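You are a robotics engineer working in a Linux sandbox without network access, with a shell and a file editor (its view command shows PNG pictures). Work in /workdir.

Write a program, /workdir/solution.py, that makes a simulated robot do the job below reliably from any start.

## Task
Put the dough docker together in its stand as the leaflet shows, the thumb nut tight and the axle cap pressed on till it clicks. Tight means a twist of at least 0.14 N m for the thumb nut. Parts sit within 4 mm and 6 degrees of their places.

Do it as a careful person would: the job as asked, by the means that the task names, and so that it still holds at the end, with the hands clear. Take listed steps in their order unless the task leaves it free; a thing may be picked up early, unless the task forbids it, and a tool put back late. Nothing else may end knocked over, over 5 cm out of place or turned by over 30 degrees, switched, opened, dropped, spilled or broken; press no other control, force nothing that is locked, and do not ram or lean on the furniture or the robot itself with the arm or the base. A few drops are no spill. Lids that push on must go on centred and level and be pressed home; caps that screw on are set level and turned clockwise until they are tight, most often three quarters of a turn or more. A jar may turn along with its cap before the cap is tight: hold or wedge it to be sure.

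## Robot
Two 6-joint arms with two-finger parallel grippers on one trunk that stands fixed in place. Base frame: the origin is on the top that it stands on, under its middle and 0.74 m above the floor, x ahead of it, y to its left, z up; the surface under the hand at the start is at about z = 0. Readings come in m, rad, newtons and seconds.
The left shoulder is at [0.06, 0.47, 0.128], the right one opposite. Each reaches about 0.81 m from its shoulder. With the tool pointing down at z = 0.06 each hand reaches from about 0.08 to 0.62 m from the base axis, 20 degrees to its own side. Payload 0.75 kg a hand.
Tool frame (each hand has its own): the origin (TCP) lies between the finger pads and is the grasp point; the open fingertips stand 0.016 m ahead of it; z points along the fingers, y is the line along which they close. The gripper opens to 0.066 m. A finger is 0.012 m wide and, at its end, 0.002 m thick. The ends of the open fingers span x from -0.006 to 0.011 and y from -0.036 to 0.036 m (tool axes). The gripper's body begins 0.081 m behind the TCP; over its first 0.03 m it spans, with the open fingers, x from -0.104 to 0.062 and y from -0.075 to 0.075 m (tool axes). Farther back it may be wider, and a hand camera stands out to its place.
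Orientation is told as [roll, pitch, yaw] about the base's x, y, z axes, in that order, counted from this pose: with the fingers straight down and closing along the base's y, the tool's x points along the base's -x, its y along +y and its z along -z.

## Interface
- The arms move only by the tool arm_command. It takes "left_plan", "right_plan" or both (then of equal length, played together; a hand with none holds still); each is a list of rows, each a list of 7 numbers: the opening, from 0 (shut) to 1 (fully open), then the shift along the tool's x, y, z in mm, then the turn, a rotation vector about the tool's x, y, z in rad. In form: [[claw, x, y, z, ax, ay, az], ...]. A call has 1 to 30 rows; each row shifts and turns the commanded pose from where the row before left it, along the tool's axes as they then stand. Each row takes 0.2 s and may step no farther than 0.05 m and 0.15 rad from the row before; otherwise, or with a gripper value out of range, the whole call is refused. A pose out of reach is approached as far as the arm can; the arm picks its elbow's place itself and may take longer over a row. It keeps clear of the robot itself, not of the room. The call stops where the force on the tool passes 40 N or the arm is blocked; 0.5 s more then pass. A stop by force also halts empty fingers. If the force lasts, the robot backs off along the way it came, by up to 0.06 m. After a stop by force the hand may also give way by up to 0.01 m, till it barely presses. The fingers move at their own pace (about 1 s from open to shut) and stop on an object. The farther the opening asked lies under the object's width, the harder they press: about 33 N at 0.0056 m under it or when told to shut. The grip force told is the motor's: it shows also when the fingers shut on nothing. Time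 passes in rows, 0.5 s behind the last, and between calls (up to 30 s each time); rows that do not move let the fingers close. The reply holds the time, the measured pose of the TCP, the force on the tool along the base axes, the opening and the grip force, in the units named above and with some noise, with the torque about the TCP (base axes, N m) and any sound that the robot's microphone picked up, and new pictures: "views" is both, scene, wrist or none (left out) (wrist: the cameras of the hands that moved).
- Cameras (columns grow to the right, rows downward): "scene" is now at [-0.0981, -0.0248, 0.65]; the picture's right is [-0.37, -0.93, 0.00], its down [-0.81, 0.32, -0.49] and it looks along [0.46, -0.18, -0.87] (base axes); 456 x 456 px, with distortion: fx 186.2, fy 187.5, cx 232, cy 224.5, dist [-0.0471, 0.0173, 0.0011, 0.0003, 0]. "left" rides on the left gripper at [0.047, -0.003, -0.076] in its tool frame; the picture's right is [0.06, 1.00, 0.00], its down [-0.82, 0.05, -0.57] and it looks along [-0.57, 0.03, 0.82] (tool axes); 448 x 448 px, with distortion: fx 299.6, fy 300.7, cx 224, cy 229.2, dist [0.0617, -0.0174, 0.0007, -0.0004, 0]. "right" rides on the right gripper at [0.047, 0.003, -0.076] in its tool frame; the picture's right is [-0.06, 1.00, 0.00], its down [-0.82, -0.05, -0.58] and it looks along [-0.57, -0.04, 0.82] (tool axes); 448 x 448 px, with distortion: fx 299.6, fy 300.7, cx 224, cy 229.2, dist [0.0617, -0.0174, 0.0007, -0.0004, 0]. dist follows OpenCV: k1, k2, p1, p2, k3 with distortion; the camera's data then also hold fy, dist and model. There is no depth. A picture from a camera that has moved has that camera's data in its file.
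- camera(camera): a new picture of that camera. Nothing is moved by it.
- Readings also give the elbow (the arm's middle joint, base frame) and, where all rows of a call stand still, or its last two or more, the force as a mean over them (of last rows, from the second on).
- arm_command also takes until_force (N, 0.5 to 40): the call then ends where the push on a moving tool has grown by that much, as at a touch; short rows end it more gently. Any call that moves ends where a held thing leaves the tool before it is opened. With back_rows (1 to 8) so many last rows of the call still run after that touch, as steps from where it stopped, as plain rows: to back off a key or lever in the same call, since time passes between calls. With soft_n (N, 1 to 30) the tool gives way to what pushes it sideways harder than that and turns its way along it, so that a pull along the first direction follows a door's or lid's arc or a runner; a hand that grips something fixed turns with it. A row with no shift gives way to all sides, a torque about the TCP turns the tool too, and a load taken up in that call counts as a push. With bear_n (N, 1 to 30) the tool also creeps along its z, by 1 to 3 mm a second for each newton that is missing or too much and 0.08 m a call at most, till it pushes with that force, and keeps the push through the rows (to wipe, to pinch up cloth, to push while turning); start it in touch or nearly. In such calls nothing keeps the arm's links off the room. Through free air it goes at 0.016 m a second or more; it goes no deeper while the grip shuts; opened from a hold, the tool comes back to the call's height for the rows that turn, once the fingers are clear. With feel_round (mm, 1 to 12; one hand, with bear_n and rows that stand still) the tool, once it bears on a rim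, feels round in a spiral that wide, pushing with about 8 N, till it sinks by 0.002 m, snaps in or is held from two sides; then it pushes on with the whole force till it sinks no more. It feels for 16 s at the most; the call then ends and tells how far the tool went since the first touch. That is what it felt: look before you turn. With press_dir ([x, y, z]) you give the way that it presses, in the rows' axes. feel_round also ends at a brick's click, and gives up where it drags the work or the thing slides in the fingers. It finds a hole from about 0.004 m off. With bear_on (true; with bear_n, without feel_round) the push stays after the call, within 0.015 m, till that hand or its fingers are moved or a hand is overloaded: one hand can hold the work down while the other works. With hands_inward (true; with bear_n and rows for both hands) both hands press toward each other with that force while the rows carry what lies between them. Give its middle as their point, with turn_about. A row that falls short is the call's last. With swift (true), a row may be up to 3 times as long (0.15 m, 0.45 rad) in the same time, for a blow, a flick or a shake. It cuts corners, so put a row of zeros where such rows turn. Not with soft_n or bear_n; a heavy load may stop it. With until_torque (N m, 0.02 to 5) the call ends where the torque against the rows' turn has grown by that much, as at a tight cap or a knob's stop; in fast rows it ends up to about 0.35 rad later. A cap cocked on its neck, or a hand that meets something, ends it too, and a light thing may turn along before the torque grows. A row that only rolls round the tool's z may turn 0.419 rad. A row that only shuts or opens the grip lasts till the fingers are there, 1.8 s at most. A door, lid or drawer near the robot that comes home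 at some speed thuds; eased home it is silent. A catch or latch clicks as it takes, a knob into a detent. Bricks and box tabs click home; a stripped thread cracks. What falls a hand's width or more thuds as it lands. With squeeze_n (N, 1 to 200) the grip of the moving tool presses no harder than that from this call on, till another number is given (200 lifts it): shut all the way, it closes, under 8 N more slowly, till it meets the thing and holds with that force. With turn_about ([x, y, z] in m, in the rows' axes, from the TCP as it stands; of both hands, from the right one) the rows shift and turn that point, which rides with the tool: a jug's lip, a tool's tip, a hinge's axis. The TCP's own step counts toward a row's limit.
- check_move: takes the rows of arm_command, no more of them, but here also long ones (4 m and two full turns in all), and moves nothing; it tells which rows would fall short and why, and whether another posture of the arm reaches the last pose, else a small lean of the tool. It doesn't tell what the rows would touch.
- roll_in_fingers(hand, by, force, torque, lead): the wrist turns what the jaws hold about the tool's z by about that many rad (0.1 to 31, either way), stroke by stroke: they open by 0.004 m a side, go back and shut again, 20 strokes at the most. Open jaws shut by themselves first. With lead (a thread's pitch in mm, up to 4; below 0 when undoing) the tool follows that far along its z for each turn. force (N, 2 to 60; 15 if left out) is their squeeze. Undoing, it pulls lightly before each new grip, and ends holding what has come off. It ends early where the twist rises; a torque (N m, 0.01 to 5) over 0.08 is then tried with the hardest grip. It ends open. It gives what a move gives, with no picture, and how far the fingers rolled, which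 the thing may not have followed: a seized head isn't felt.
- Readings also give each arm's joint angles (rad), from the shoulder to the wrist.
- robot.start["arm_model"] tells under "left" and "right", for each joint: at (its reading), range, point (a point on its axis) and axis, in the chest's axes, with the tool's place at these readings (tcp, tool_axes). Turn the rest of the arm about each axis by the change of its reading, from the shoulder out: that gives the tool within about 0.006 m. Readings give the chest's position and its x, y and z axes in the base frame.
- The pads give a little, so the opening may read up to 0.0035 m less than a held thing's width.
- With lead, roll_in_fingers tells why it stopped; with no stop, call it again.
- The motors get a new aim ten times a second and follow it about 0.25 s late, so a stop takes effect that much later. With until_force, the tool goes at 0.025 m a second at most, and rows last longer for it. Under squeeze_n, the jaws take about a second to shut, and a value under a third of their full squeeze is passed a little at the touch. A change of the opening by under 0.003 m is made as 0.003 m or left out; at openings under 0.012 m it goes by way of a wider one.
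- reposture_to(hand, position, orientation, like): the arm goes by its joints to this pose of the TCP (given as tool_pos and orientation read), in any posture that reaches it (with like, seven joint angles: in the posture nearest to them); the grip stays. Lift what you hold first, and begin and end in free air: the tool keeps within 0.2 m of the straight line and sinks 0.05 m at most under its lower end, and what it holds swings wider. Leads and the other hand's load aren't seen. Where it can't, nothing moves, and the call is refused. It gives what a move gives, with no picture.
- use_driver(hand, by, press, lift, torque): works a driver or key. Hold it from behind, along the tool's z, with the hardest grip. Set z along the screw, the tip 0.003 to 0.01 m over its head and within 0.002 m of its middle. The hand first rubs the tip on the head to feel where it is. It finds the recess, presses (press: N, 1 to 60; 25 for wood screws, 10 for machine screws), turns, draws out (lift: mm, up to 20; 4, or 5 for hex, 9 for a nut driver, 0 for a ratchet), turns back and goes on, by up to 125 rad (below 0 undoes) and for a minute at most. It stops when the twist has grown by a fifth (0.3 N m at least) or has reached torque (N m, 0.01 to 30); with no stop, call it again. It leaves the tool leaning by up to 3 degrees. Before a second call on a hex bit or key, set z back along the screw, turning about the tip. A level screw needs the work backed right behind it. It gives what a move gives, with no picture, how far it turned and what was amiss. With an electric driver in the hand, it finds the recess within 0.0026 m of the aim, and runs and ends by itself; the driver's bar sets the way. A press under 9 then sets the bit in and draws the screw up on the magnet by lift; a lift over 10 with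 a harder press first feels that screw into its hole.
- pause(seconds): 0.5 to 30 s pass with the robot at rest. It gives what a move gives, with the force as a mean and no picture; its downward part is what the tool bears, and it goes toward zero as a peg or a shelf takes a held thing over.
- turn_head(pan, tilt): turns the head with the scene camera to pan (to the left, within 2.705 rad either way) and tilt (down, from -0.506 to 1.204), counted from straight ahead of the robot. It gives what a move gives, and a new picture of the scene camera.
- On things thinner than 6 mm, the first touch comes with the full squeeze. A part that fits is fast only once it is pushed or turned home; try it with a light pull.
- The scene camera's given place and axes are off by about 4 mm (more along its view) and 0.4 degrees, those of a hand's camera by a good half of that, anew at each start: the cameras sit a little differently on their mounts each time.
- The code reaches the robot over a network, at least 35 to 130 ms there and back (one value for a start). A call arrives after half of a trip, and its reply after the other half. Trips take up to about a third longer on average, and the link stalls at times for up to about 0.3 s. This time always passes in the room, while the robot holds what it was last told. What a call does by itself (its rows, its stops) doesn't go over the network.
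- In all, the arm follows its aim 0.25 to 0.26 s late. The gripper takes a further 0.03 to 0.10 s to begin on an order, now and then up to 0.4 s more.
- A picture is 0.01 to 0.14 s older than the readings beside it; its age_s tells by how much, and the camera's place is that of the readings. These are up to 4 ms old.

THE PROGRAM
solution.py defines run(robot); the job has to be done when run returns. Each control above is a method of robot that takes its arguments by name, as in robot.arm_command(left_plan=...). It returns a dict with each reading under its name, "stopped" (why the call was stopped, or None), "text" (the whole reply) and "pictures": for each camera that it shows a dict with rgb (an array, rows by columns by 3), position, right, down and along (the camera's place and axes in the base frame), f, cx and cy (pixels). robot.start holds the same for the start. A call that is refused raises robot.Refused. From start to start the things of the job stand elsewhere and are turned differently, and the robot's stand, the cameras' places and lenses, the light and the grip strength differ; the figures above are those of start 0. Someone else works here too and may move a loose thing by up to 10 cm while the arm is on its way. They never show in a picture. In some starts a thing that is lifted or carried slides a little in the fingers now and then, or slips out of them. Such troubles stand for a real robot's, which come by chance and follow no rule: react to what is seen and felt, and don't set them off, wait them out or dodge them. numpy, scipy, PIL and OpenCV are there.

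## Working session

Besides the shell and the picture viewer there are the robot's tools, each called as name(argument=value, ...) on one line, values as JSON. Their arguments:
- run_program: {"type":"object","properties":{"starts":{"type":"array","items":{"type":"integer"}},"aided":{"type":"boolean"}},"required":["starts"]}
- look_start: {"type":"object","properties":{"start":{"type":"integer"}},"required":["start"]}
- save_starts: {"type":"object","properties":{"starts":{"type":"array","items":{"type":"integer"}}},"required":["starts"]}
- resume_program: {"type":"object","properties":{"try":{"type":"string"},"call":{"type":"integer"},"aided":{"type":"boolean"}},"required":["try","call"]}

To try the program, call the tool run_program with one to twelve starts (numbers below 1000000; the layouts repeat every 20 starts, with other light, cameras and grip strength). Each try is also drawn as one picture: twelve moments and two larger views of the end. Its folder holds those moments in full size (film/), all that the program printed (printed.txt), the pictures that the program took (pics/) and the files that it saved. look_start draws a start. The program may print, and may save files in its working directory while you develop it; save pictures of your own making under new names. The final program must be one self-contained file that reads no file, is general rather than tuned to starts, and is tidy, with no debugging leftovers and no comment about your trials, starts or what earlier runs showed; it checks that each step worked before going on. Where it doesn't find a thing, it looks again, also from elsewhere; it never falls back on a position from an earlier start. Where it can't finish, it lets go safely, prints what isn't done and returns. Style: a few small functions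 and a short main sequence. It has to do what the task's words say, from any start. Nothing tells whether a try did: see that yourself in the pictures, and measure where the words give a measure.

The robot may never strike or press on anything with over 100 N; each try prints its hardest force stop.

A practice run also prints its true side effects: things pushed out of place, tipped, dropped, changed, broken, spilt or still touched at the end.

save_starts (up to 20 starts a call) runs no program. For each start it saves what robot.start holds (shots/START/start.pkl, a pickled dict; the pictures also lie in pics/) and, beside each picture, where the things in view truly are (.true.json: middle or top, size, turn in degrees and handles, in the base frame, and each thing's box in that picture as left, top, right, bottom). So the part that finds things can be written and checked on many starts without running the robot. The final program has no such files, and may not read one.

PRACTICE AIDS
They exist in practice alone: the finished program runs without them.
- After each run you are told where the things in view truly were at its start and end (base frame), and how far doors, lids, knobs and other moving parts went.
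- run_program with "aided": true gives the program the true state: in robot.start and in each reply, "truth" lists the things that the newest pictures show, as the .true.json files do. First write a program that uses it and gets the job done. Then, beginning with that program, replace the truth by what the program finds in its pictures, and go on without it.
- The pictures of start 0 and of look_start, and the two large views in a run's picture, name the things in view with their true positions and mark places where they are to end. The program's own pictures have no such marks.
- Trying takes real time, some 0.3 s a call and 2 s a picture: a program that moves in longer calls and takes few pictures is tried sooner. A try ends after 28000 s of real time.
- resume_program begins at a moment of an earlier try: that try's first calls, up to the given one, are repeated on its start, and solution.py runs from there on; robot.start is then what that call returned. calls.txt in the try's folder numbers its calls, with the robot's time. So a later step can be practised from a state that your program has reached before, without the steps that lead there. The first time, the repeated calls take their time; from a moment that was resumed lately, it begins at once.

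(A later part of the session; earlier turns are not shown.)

```bash
cd /workdir && ls && cat dev/full.py && cat dev/mk.sh && cat dev/final.sh && wc -l src/*
```

```text
dev
pics
runs
shots
solution.py
src
src_ctx3
src_ctx4
src_ctx5
src_ctx6
start0
tmp
_persist = persist
def persist(bench, step, *arguments):
    if FAULTS['on'] and step in (seat_frame, add_part) and FAULTS['rng'].random() < (FAULTS['frame'] if step is seat_frame else FAULTS['part']):
        FAULTS['count'] = int(FAULTS['rng'].choice([2, 3, 3, 4]))
    r = _persist(bench, step, *arguments)
    FAULTS['count'] = 0
    if step is not Bench.park: bench.robot.mark({'add_part': 'ring%d' % len(bench.stack), 'seat_frame': 'frame'}.get(step.__name__, step.__name__), bench)
    if step is Bench.find_parts: FAULTS['on'] = FAULTS['use'] and all(p.R[2, 2] > .99 for k, p in bench.loose if k == 'cap')
    return r
FAULTS = dict(use=True, on=False, count=0, frame=.4, part=.2)
_send = Arm.send
def send(self, rows, **options):
    if FAULTS['count'] and self.load and len(rows) >= 5 and not options:
        FAULTS['count'] -= 1
        if not FAULTS['count']:
            _send(self, rows[:max(1, int(len(rows) * FAULTS['rng'].uniform(.2, 1)))])
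            print('FORCED DROP', self.load[0], desc(self.pose()))
            self.claw = min(1, (self.gap + .008) / FULL_GAP); _send(self, [np.zeros(6)] * 3)
            self.claw, self.load = 0, None; _send(self, [np.zeros(6)] * 2)
            raise Failed('forced drop')
    return _send(self, rows, **options)
Arm.send = send
def breakaway(bench):
    arm = bench.by_reach(bench.frame.p)[0]; take_nut(bench, arm, 0); out = []
    for _ in range(14):
        arm.send([[0, 0, 0, 0, 0, -0.02]])
        out.append('%.2f:%.2f' % (arm.q[5], np.mean([-arm.pose().R[:, 2] @ arm.send([np.zeros(6)])[arm.name + '_ft_torque'] for _ in range(3)])))
    print('BREAKAWAY', ' '.join(out)); rise(bench, arm)
def run(robot):
    FAULTS['rng'] = np.random.default_rng(int(abs(sum(robot.start['left_tool_pos']) + 3 * sum(robot.start['right_tool_pos']) + 7 * sum(robot.start['left_ft_force'])) * 1e4))
    robot, bench = begin(robot)
    try:
        steps = [(Bench.survey,), (Bench.find_parts,), (seat_frame,)] + [(add_part, k) for k in ORDER] + [(set_upright,)]
        if STATE: steps = steps[(3 + len(bench.stack) if bench.frame and bench.frame.R[2, 2] > .9 else 1):]
        try:
            for s in steps: persist(bench, *s)
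            print('ALL DONE')
            if BREAK: breakaway(bench)
        except Failed:
            print('NOT DONE', s)
        for arm in bench.arms: persist(bench, Bench.park, arm)
    except Exception:
        print(traceback.format_exc()[-900:])
    robot.save()
    print(' ' * 2100 + '.')
BREAK = True
#!/bin/bash
# mk.sh [extra files]: builds solution.py and dev/S.py
cd /workdir; cat src/*.py > dev/S.py; cat src/*.py "$@" > solution.py; python3 -c "import ast;ast.parse(open('solution.py').read())" && wc -l solution.py
#!/bin/bash
cd /workdir; cat src/*.py | grep -v '# dbg$' > solution.py; python3 dev/names.py solution.py; wc -l solution.py
   89 src/a_base.py
  184 src/b_arm.py
  182 src/c_view.py
  289 src/d_parts.py
  119 src/e_calib.py
   74 src/f_room.py
  229 src/g_job.py
  127 src/h_frame.py
  186 src/i_hands.py
  245 src/j_axle.py
   59 src/k_main.py
 1783 total
```

```bash
cd /workdir && cat src/a_base.py src/b_arm.py src/c_view.py
```

```text
"""Puts the dough docker together in its stand.

The hand cameras first survey the board; these pictures also calibrate both arms. Every part is
then found by fitting its outline to the pictures, measured again in the fingers, brought to its
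place and checked there. Lengths are in metres, angles in radians.
"""
from copy import copy
from itertools import product

import cv2
import numpy as np
from scipy.optimize import least_squares, lsq_linear
from scipy.spatial.transform import Rotation

X, Y, Z = np.eye(3)
BOARD_TOP = 0.012


class Failed(Exception):
    """A step did not work."""


# ---------------------------------------------------------------- geometry

def unit(v):
    return v / (np.linalg.norm(v, axis=-1, keepdims=True) + 1e-12)


def norm(v):
    return np.linalg.norm(v, axis=-1)


def turn(v):
    """The rotation matrix of a rotation vector."""
    return cv2.Rodrigues(np.asarray(v, float))[0]


def turn_of(R):
    """The rotation vector of a rotation matrix."""
    return Rotation.from_matrix(R).as_rotvec()


def swing(a, b):
    """The least rotation that takes direction a to direction b."""
    axis = np.cross(a, b)
    return turn(unit(axis) * np.arctan2(norm(axis), a @ b))


def wrap(angle, period=2 * np.pi):
    return (angle + period / 2) % period - period / 2


def heading(v):
    return np.arctan2(v[1], v[0])


def between(a, b, n):
    return np.asarray(a) + np.linspace(0, 1, n)[:, None] * (np.asarray(b) - a)


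def grid(reach, step, first=X, second=Y):
    t = np.arange(-reach, reach + step / 2, step)
    return (t[:, None, None] * first + t[None, :, None] * second).reshape(-1, len(first))


class Pose:
    """A place p with axes R; pose @ other chains poses, pose @ points moves points."""

    def __init__(self, p=(0, 0, 0), R=np.eye(3)):
        self.p, self.R = np.array(p, float), np.array(R, float)

    def __matmul__(self, other):
        if isinstance(other, Pose):
            return Pose(self.p + self.R @ other.p, self.R @ other.R)
        return self.p + np.asarray(other) @ self.R.T

    def __add__(self, shift):
        return Pose(self.p + shift, self.R)

    def inverse(self):
        return Pose(-self.R.T @ self.p, self.R.T)

    def nudged(self, change):
        """Shifted and turned along its own axes by six numbers."""
        return self @ Pose(change[:3], turn(change[3:6]))

    def toward(self, other, share):
        return Pose(self.p + share * (other.p - self.p), self.R @ turn(share * turn_of(self.R.T @ other.R)))


# ---------------------------------------------------------------- arms

UPPER_ARM, FOREARM, HAND = np.array([0.05955, 0, 0.3]), 0.3, 0.1997
JOINT_LOW = np.array([-2.95, -1.75, 0.28, -2.95, -1.75, -2.95])
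JOINT_HIGH = np.array([2.95, 1.2, 2.7, 2.95, 2.1, 2.95])
JOINT_STEP = np.array([0.07, 0.07, 0.09, 0.11, 0.11, 0.13])
RUN_UP = np.array([0.008, 0.006, 0.008, 0.014, 0.014, 0.014])
STIFFNESS = np.array([45, 265, 230, 12, 37, 12])
RESTING = 0.3  # the share of the shoulder's friction that bears down when the arm is told to stay where it is
FULL_GAP = 0.066


class Arm:
    """One arm. Joint angles are as read; poses are true ones, corrected by the calibration."""

    def __init__(self, robot, name):
        self.robot, self.name = robot, name
        self.side = 1 if name == 'left' else -1
        self.shoulder = np.array([0.06, 0.47 * self.side, 0.128])
        self.error = np.zeros(15)  # joint offsets, shift of the base, shift and turn of the tool
        self.claw, self.opened = 1.0, FULL_GAP  # the opening asked, and the gap from which the fingers last shut
        self.load = None  # what is held: its kind and its pose in the tool's axes
        self.way = np.zeros(6)  # the way that each joint last went
        self.clicks = 0  # how many were heard during its moves
        self.read(robot.start)
        camera = self.told.inverse() @ camera_pose(robot.start['pictures'][name])
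        self.mount = Pose([0.047, -0.003 * self.side, -0.0755], camera.R)  # the camera in the tool's axes

    def read(self, reply):
        self.reply = reply
        self.gap = reply[self.name + '_finger_gap']
        R = Rotation.from_euler('xyz', reply[self.name + '_orientation']).as_matrix() * [-1, 1, -1]
        self.told = Pose(reply[self.name + '_tool_pos'], R)
        rough = np.delete(reply[self.name + '_joint angles'], 2) * np.where([1, 0, 0, 1, 0, 1], -self.side, 1)
        fine = self.inverse(self.told, rough)
        self.q = rough if fine is None else fine
        return reply

    def links(self, q):
        """The tool's pose, and each joint's place and axis."""
        R, p, places, axes = np.eye(3), self.shoulder, [], []
        for angle, axis, link in zip(q, (Z, Y, Y, Z, Y, Z), (0 * Z, UPPER_ARM, FOREARM * Z, 0 * Z, 0 * Z, HAND * Z)):
            R = R @ turn(angle * axis)
            places.append(p)
            axes.append(R @ axis)
            p = p + R @ link
        return Pose(p, R), np.array(places), np.array(axes)

    def inverse(self, pose, like=None):
        wrist, upper = pose.p - HAND * pose.R[:, 2] - self.shoulder, norm(UPPER_ARM)
        cos = (wrist @ wrist - upper ** 2 - FOREARM ** 2) / (2 * upper * FOREARM)
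        if abs(cos) > 1:
            return None
        bend, knee = np.arccos(cos), np.arctan2(UPPER_ARM[0], UPPER_ARM[2])
        lean = np.arctan2(norm(wrist[:2]), wrist[2]) - np.arctan2(FOREARM * np.sin(bend), upper + FOREARM * cos)
        M = turn(-(lean + bend) * Y) @ turn(-heading(wrist) * Z) @ pose.R
        q = np.array([heading(wrist), lean - knee, bend + knee,
                      heading(M[:, 2]), np.arccos(np.clip(M[2, 2], -1, 1)), np.arctan2(M[2, 1], -M[2, 0])])
        flipped = np.r_[q[:3], wrap(q[3] + np.pi), -q[4], wrap(q[5] + np.pi)]
        return q if like is None else min(q, flipped, key=lambda option: norm(option - like))

    def pose(self, q=None, error=None):
        q, error = self.q if q is None else q, self.error if error is None else error
        return self.links(q + error[:6])[0].nudged(error[9:]) + error[6:9]

    def joints(self, pose, like=None):
        """The joint angles for a pose, or None where the arm cannot take it."""
        q = self.inverse((pose + -self.error[6:9]) @ Pose().nudged(self.error[9:]).inverse(), like)
        if q is None:
            return None
        q = q - self.error[:6]
        return q if np.all((q > JOINT_LOW) & (q < JOINT_HIGH)) else None

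    def downward(self, place, lean=0.0, spin=0.0, sway=0.0):
        """Axes of a tool that points down at a place, leans away from the shoulder and is spun."""
        return turn(heading(place - self.shoulder) * Z) @ turn((np.pi - lean) * Y) @ turn(sway * X) @ turn(spin * Z)

    def command(self, q, way):
        """The pose to ask for, so that weight and friction leave the joints at q."""
        reach = norm((self.links(q)[1][3] - self.shoulder)[:2])
        sag = np.array([0, 0.048 * reach, 0.005, 0, 0, 0])
        friction = np.array([0.0025, 0.004 + 0.033 * reach, 0.007, 0.0025, 0.0043, 0.0037])
        return self.links(q - sag + way * friction)[0]

    def send(self, rows, **options):
        for start in range(0, len(rows), 30):
            plan = [[self.claw] + [float(v) for v in row] for row in rows[start:start + 30]]
            reply = self.read(self.robot.arm_command(**{self.name + '_plan': plan}, **options))
            self.clicks += any(sound in str(reply.get('heard')) for sound in ('snap', 'click'))
            if reply['stopped']:
                self.way, lost = RESTING * np.eye(6)[1], 'left the tool' in reply['stopped']
                self.load = None if lost else self.load
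                if lost or not options:
                    raise Failed(reply['stopped'].split(';')[0])
                break
        return reply

    def follow(self, path, way=None, rest=1, **options):
        """Goes through a list of joint angles and comes to rest."""
        rows, last, at = [], self.q, self.command(self.q, self.way)
        for q, ahead in zip([self.q] + path, path[:1] + path):
            moves = np.abs(ahead - last) > 1e-3
            self.way, last = np.where(moves, np.sign(ahead - last), self.way) if way is None else way, np.where(moves, q, last)
            goal = self.command(q, self.way)
            angle = turn_of(at.R.T @ goal.R)
            count = int(max(norm(goal.p - at.p) / 0.049, norm(angle) / 0.149)) + 1
            rows += [np.r_[(goal.p - at.p) @ at.R @ turn(angle * i / count) * 1000, angle] / count for i in range(count)]
            at = goal
        return self.send(rows + [np.zeros(6)] * rest, **options)

    def rest(self):
        return np.array([-0.33 * self.side, -0.48, 1.96, 0, 1.66, 0])

    def arc(self, start, end, pace=1.0):
        """Joint angles on the direct way between two postures."""
        return list(between(start, end, int(np.abs((end - start) / JOINT_STEP / pace).max()) + 2)[1:])

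    def chain(self, q, poses, step=0.02):
        """Joint angles on straight ways from a posture through some poses, or None if it cannot be done."""
        start, path = self.pose(q), [q]
        for goal in poses:
            count = int(max(norm(goal.p - start.p) / step, norm(turn_of(start.R.T @ goal.R)) / 0.1)) + 1
            for i in range(count):
                path.append(self.joints(start.toward(goal, (i + 1) / count), path[-1]))
                if path[-1] is None or np.abs(path[-1] - path[-2]).max() > 0.5:
                    return None
            start = goal
        return path[1:]

    def line(self, goal, step=0.02):
        path = self.chain(self.q, [goal], step)
        if path is None:
            raise Failed(f'the {self.name} arm cannot reach that far')
        return path

    def move(self, goal, step=0.02, **options):
        return self.follow(self.line(goal, step), **options)

    def creep(self, goal, point, way):
        """A fine move of a point of the tool to where the goal has it, in which no joint turns back."""
        end = self.joints(goal, self.q)
        if end is None:
            raise Failed(f'the {self.name} arm cannot reach that far')
        _, places, axes = self.links(end)
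        effect = np.hstack([np.cross(axes, goal @ point - places), axes]).T / np.array([[3e-4, 3e-4, 1e-3, 0.01, 0.01, 0.02]]).T
        step = way * lsq_linear(effect * way, effect @ (end - self.q), (0, np.inf)).x
        return self.follow(list(between(self.q, self.q + step, int(norm(step) / 0.02) + 2)[1:]), way, 2)

    def ease(self, goal, point, onward):
        """Comes to a pose with each joint taking up its play on the way that it will have to go on."""
        path = self.chain(self.q, [goal + -onward, goal], 1)
        if path is None:
            raise Failed(f'the {self.name} arm cannot reach that far')
        way = np.where(path[-1] < path[-2], -1, 1)
        run_up = path[-1] - path[-2] + way * RUN_UP
        self.move(self.pose(path[-1] - 1.4 * run_up), 0.012)
        for share in (0.8, 0.4, 0.15, 0):
            self.creep(self.pose(path[-1] - share * run_up), point, way)

    def press(self, point, force):
        """Bends the joints so that a point of the tool presses with a force, and lets off again."""
        _, places, axes = self.links(self.q)
        aim = self.q + np.cross(axes, self.pose() @ point - places) @ force / STIFFNESS
        if not self.follow(list(between(self.q, aim, 14)[1:]), rest=3, until_force=40)['stopped']:
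            print('   press', force.round(0), self.reply[self.name + '_ft_force'], ((self.q - aim) * 1000).round(0))  # dbg
            reached, self.q = self.q, aim
            self.follow(list(between(aim, reached, 6)[1:]), np.zeros(6))

    def slacken(self):
        """Takes the strain out of the big joints, so that the hand rests lightly on what it holds and cannot creep up."""
        self.follow([self.q], np.r_[0, RESTING, 0, self.way[3:]])

    def grip(self, gap, **options):
        self.claw, self.opened = float(np.clip(gap / FULL_GAP, 0, 1)), gap or self.opened
        return self.send([np.zeros(6)] * 2, **options)

    def release(self):
        self.load = None
        self.grip(max(self.opened, self.gap + 0.012))

    def look(self):
        return View(self.send([np.zeros(6)], views='wrist')['pictures'][self.name], self)


# ---------------------------------------------------------------- pictures

FINGER = np.array([[-18.9, 4.7, -30], [-1.5, -0.2, 16.5], [8.4, 0.1, 17.4], [14.4, 15.8, -15]]) / 1000


def camera_pose(picture):
    axes = np.array([picture['right'], picture['down'], picture['along']]).T
    return Pose(picture['position'], Rotation.from_matrix(axes).as_matrix())


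def finger_corners(gap, side):
    """The outline of a finger as the hand's camera sees it, in the tool's axes."""
    return (FINGER + gap / 2 * Y) * [1, side, 1]


class View:
    """A picture with its camera; `free` marks what the fingers do not hide."""

    def __init__(self, picture, arm=None):
        self.lens = np.array([[picture['f'], 0, picture['cx']], [0, picture['fy'], picture['cy']], [0, 0, 1]])
        self.dist = np.array(picture['dist'], float)
        self.image = cv2.GaussianBlur(np.asarray(picture['rgb'], np.float32), (0, 0), 0.8)
        self.across, self.down = (cv2.Sobel(self.image, -1, i, 1 - i, ksize=1) / 2 for i in (1, 0))
        self.free = np.pad(np.ones(np.array(self.image.shape[:2]) - 6, np.uint8), 3)
        self.picture, self.arm, self.camera = picture, arm, camera_pose(picture)
        if arm:
            self.q, self.gap, self.tool = arm.q, arm.gap, arm.pose()
            self.camera = self.tool @ arm.mount
            for side in (1, -1):
                back, near, far, root = self.tool @ finger_corners(self.gap, side)
                line = self.project(np.vstack([between(1.6 * back - 0.6 * near, near, 8), between(far, 1.9 * root - 0.9 * far, 8)]))
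                edge = 225 + 700 * side
                outline = [np.round(np.vstack([line, [[edge, line[-1, 1]], [edge, 900], [line[0, 0], 900]]])).astype(np.int32)]
                cv2.polylines(cv2.fillPoly(self.free, outline, 0), outline, True, 0, 5)

    def in_hand(self):
        """The same picture, with its camera placed in the tool's axes."""
        view = copy(self)
        view.camera = self.arm.mount
        return view

    def without(self, things):
        """The same picture, with what some balls cover marked as hidden."""
        view, depths = copy(self), (things[:, :3] - self.camera.p) @ self.camera.R[:, 2]
        view.free = self.free.copy()
        for pixel, radius, depth in zip(self.project(things[:, :3]), things[:, 3], depths):
            if depth > 0.05 and np.abs(pixel).max() < 999:
                cv2.circle(view.free, (round(pixel[0]), round(pixel[1])), round(self.lens[0, 0] * radius / depth), 0, -1)
        return view

    def project(self, points, camera=None):
        camera = camera or self.camera
        local = (points - camera.p) @ camera.R
        x, y = (local[..., i] / np.maximum(local[..., 2], 1e-3) for i in (0, 1))
        k1, k2, p1, p2, k3 = self.dist
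        r2 = np.minimum(x * x + y * y, 3)
        gain = 1 + r2 * (k1 + r2 * (k2 + r2 * k3))
        bent = np.stack([x * gain + 2 * p1 * x * y + p2 * (r2 + 2 * x * x), y * gain + 2 * p2 * x * y + p1 * (r2 + 2 * y * y)], -1)
        return bent * np.diag(self.lens)[:2] + self.lens[:2, 2]

    def sample(self, image, pixels, how=cv2.INTER_LINEAR):
        flat = np.clip(pixels, -9, 999).astype(np.float32).reshape(-1, pixels.shape[-2], 2)
        return cv2.remap(image, flat, None, how).reshape(pixels.shape[:-1] + image.shape[2:])

    def shows(self, points):
        return self.sample(self.free, self.project(points), cv2.INTER_NEAREST) > 0

    def colour(self, points):
        return self.sample(self.image, self.project(points))

    def normals(self, points, tangents):
        along = unit(self.project(points + 1e-4 * tangents) - self.project(points))
        return along[:, ::-1] * [-1, 1]

    def contrast(self, pixels, normals, tint, how=cv2.INTER_LINEAR):
        """How fast the colour changes across a line: toward the tint, or any way if that is zero."""
        slope = self.sample(self.across, pixels, how) * normals[..., :1] + self.sample(self.down, pixels, how) * normals[..., 1:]
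        return np.where(tint.any(-1), (slope * tint).sum(-1), norm(slope))

    def edges(self, pixels, normals, tint, reach):
        """Offset and strength of the best edge within reach of each pixel."""
        steps = np.arange(-reach - 0.5, reach + 0.6, 0.5)
        power = self.contrast(pixels[:, None] + steps[:, None] * normals[:, None], normals[:, None], tint[:, None], cv2.INTER_CUBIC)
        peak = (power[:, 1:-1] >= power[:, :-2]) & (power[:, 1:-1] > power[:, 2:])
        rows, best = np.arange(len(pixels)), np.argmax(peak * power[:, 1:-1] / (1 + (steps[1:-1] / reach) ** 2), 1)
        before, top, after = (power[rows, best + i] for i in range(3))
        fine = np.clip(0.25 * (before - after) / np.minimum(before - 2 * top + after, -1e-6), -0.5, 0.5)
        return steps[best + 1] + fine, top * peak[rows, best]


# ---------------------------------------------------------------- fitting outlines
# A shape is a function of the eye's place in the thing's own axes. It gives rows of nine numbers:
# a point of the outline, its direction, and the change of colour toward its right-hand side.

ANY, DARKER = np.zeros(3), -np.ones(3) / 3


def outline(points, tangents, tint=ANY):
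    return np.hstack(np.broadcast_arrays(points, tangents, tint))


def edge(a, b, count, tint=ANY):
    return outline(between(a, b, count), unit(np.subtract(b, a)), tint)


def rim(radius, height, count, tint=ANY, span=(0, 2 * np.pi)):
    angle = span[0] + (np.arange(count) + 0.5) * (span[1] - span[0]) / count
    out = np.c_[np.cos(angle), np.sin(angle), 0 * angle]
    return outline(radius * out + height * Z, np.cross(Z, out), tint)


def rod(a, b, radius, eye, count, tint=ANY):
    """The two flanks of a cylinder."""
    a, b = np.array(a, float), np.array(b, float)
    out = radius * unit(np.cross(b - a, eye - a))
    return np.vstack([edge(a + out, b + out, count, tint), edge(b - out, a - out, count, tint)])


def silhouette(points, eye, count, tint):
    """The outline of the convex body that some points span."""
    local = (points - eye) @ swing(Z, unit(points.mean(0) - eye))
    flat = local[:, :2] / local[:, 2:]
    hull = cv2.convexHull(np.float32(flat), clockwise=True, returnPoints=False).ravel()
    hull = np.r_[hull, hull[0]]
    length = np.r_[0, np.cumsum(norm(np.diff(flat[hull], axis=0)))]
    place = np.interp((np.arange(count) + 0.5) / count * length[-1], length, np.arange(len(hull)))
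    first, second = points[hull[place.astype(int)]], points[hull[place.astype(int) + 1]]
    return outline(first + (place % 1)[:, None] * (second - first), unit(second - first), tint)


def visible_outline(view, shape, pose):
    rows = shape(pose.inverse() @ view.camera.p)
    rows = rows[view.shows(pose @ rows[:, :3])] if len(rows) else rows
    return rows[:, :3], rows[:, 3:6], rows[:, 6:]


def on_edges(views, shape, pose, shifts):
    """For each shift of a pose, how well the outline lies on the edges of the pictures, from 0 to 1."""
    score = np.zeros(len(shifts))
    for view in views:
        rows = shape(pose.inverse() @ view.camera.p)
        points = pose @ rows[:, :3]
        power = view.contrast(view.project(points + shifts[:, None]), view.normals(points, rows[:, 3:6] @ pose.R.T), rows[:, 6:])
        score += np.where(view.shows(points + shifts[:, None]), np.tanh(power / 8), 0.15).mean(1)
    return score / len(views)


def search(views, shape, pose, shifts):
    return pose + shifts[np.argmax(on_edges(views, shape, pose, shifts))]


def fit(views, shape, pose, doubt, reaches=(4, 3, 2, 1.5), start=np.zeros(6)):
    """Refines a pose, within the doubt about its own six ways to move.

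    Gives it with the share and the number of outline points that then lie on an edge.
    """
    doubt, change = np.array(doubt, float), start.copy()
    for reach in reaches:
        now, effects, offsets, weights = pose.nudged(change * doubt), [np.zeros((0, 6))], [[]], [[]]
        for view in views:
            points, tangents, tint = visible_outline(view, shape, now)
            if len(points):
                pixels, normals = view.project(now @ points), view.normals(now @ points, tangents @ now.R.T)
                offset, power = view.edges(pixels, normals, tint, reach)
                moved = np.array([view.project(pose.nudged((change + step) * doubt) @ points) for step in 0.01 * np.eye(6)])
                effects.append(100 * ((moved - pixels) * normals).sum(-1).T)
                offsets.append(offset)
                weights.append(np.clip((power - 1.5) / 6, 0, 1))
        effect, offset, weight, step = np.vstack(effects), np.concatenate(offsets), np.concatenate(weights), np.zeros(6)
        for scale in reach / np.array([1, 2, 3, 3]):
            trust = weight / (1 + ((offset - effect @ step) / scale) ** 2) ** 2
            step = np.linalg.solve(effect.T @ (effect * trust[:, None]) + np.eye(6), effect.T @ (trust * offset) - change)
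        change += step
    good = (np.abs(offset - effect @ step) < 0.8) & (weight > 0.15)
    return pose.nudged(change * doubt), good.sum() / max(len(good), 1), good.sum()


def refit(views, shape, pose, doubt, reaches=(5, 3, 2, 1.5), tries=12):
    """The best of several fits that begin at different poses within the doubt."""
    starts = np.random.default_rng(0).normal(size=(tries, 6)) * np.linspace(0, 1, tries)[:, None]
    return max((fit(views, shape, pose, doubt, reaches, start) for start in starts), key=lambda result: result[1])
```

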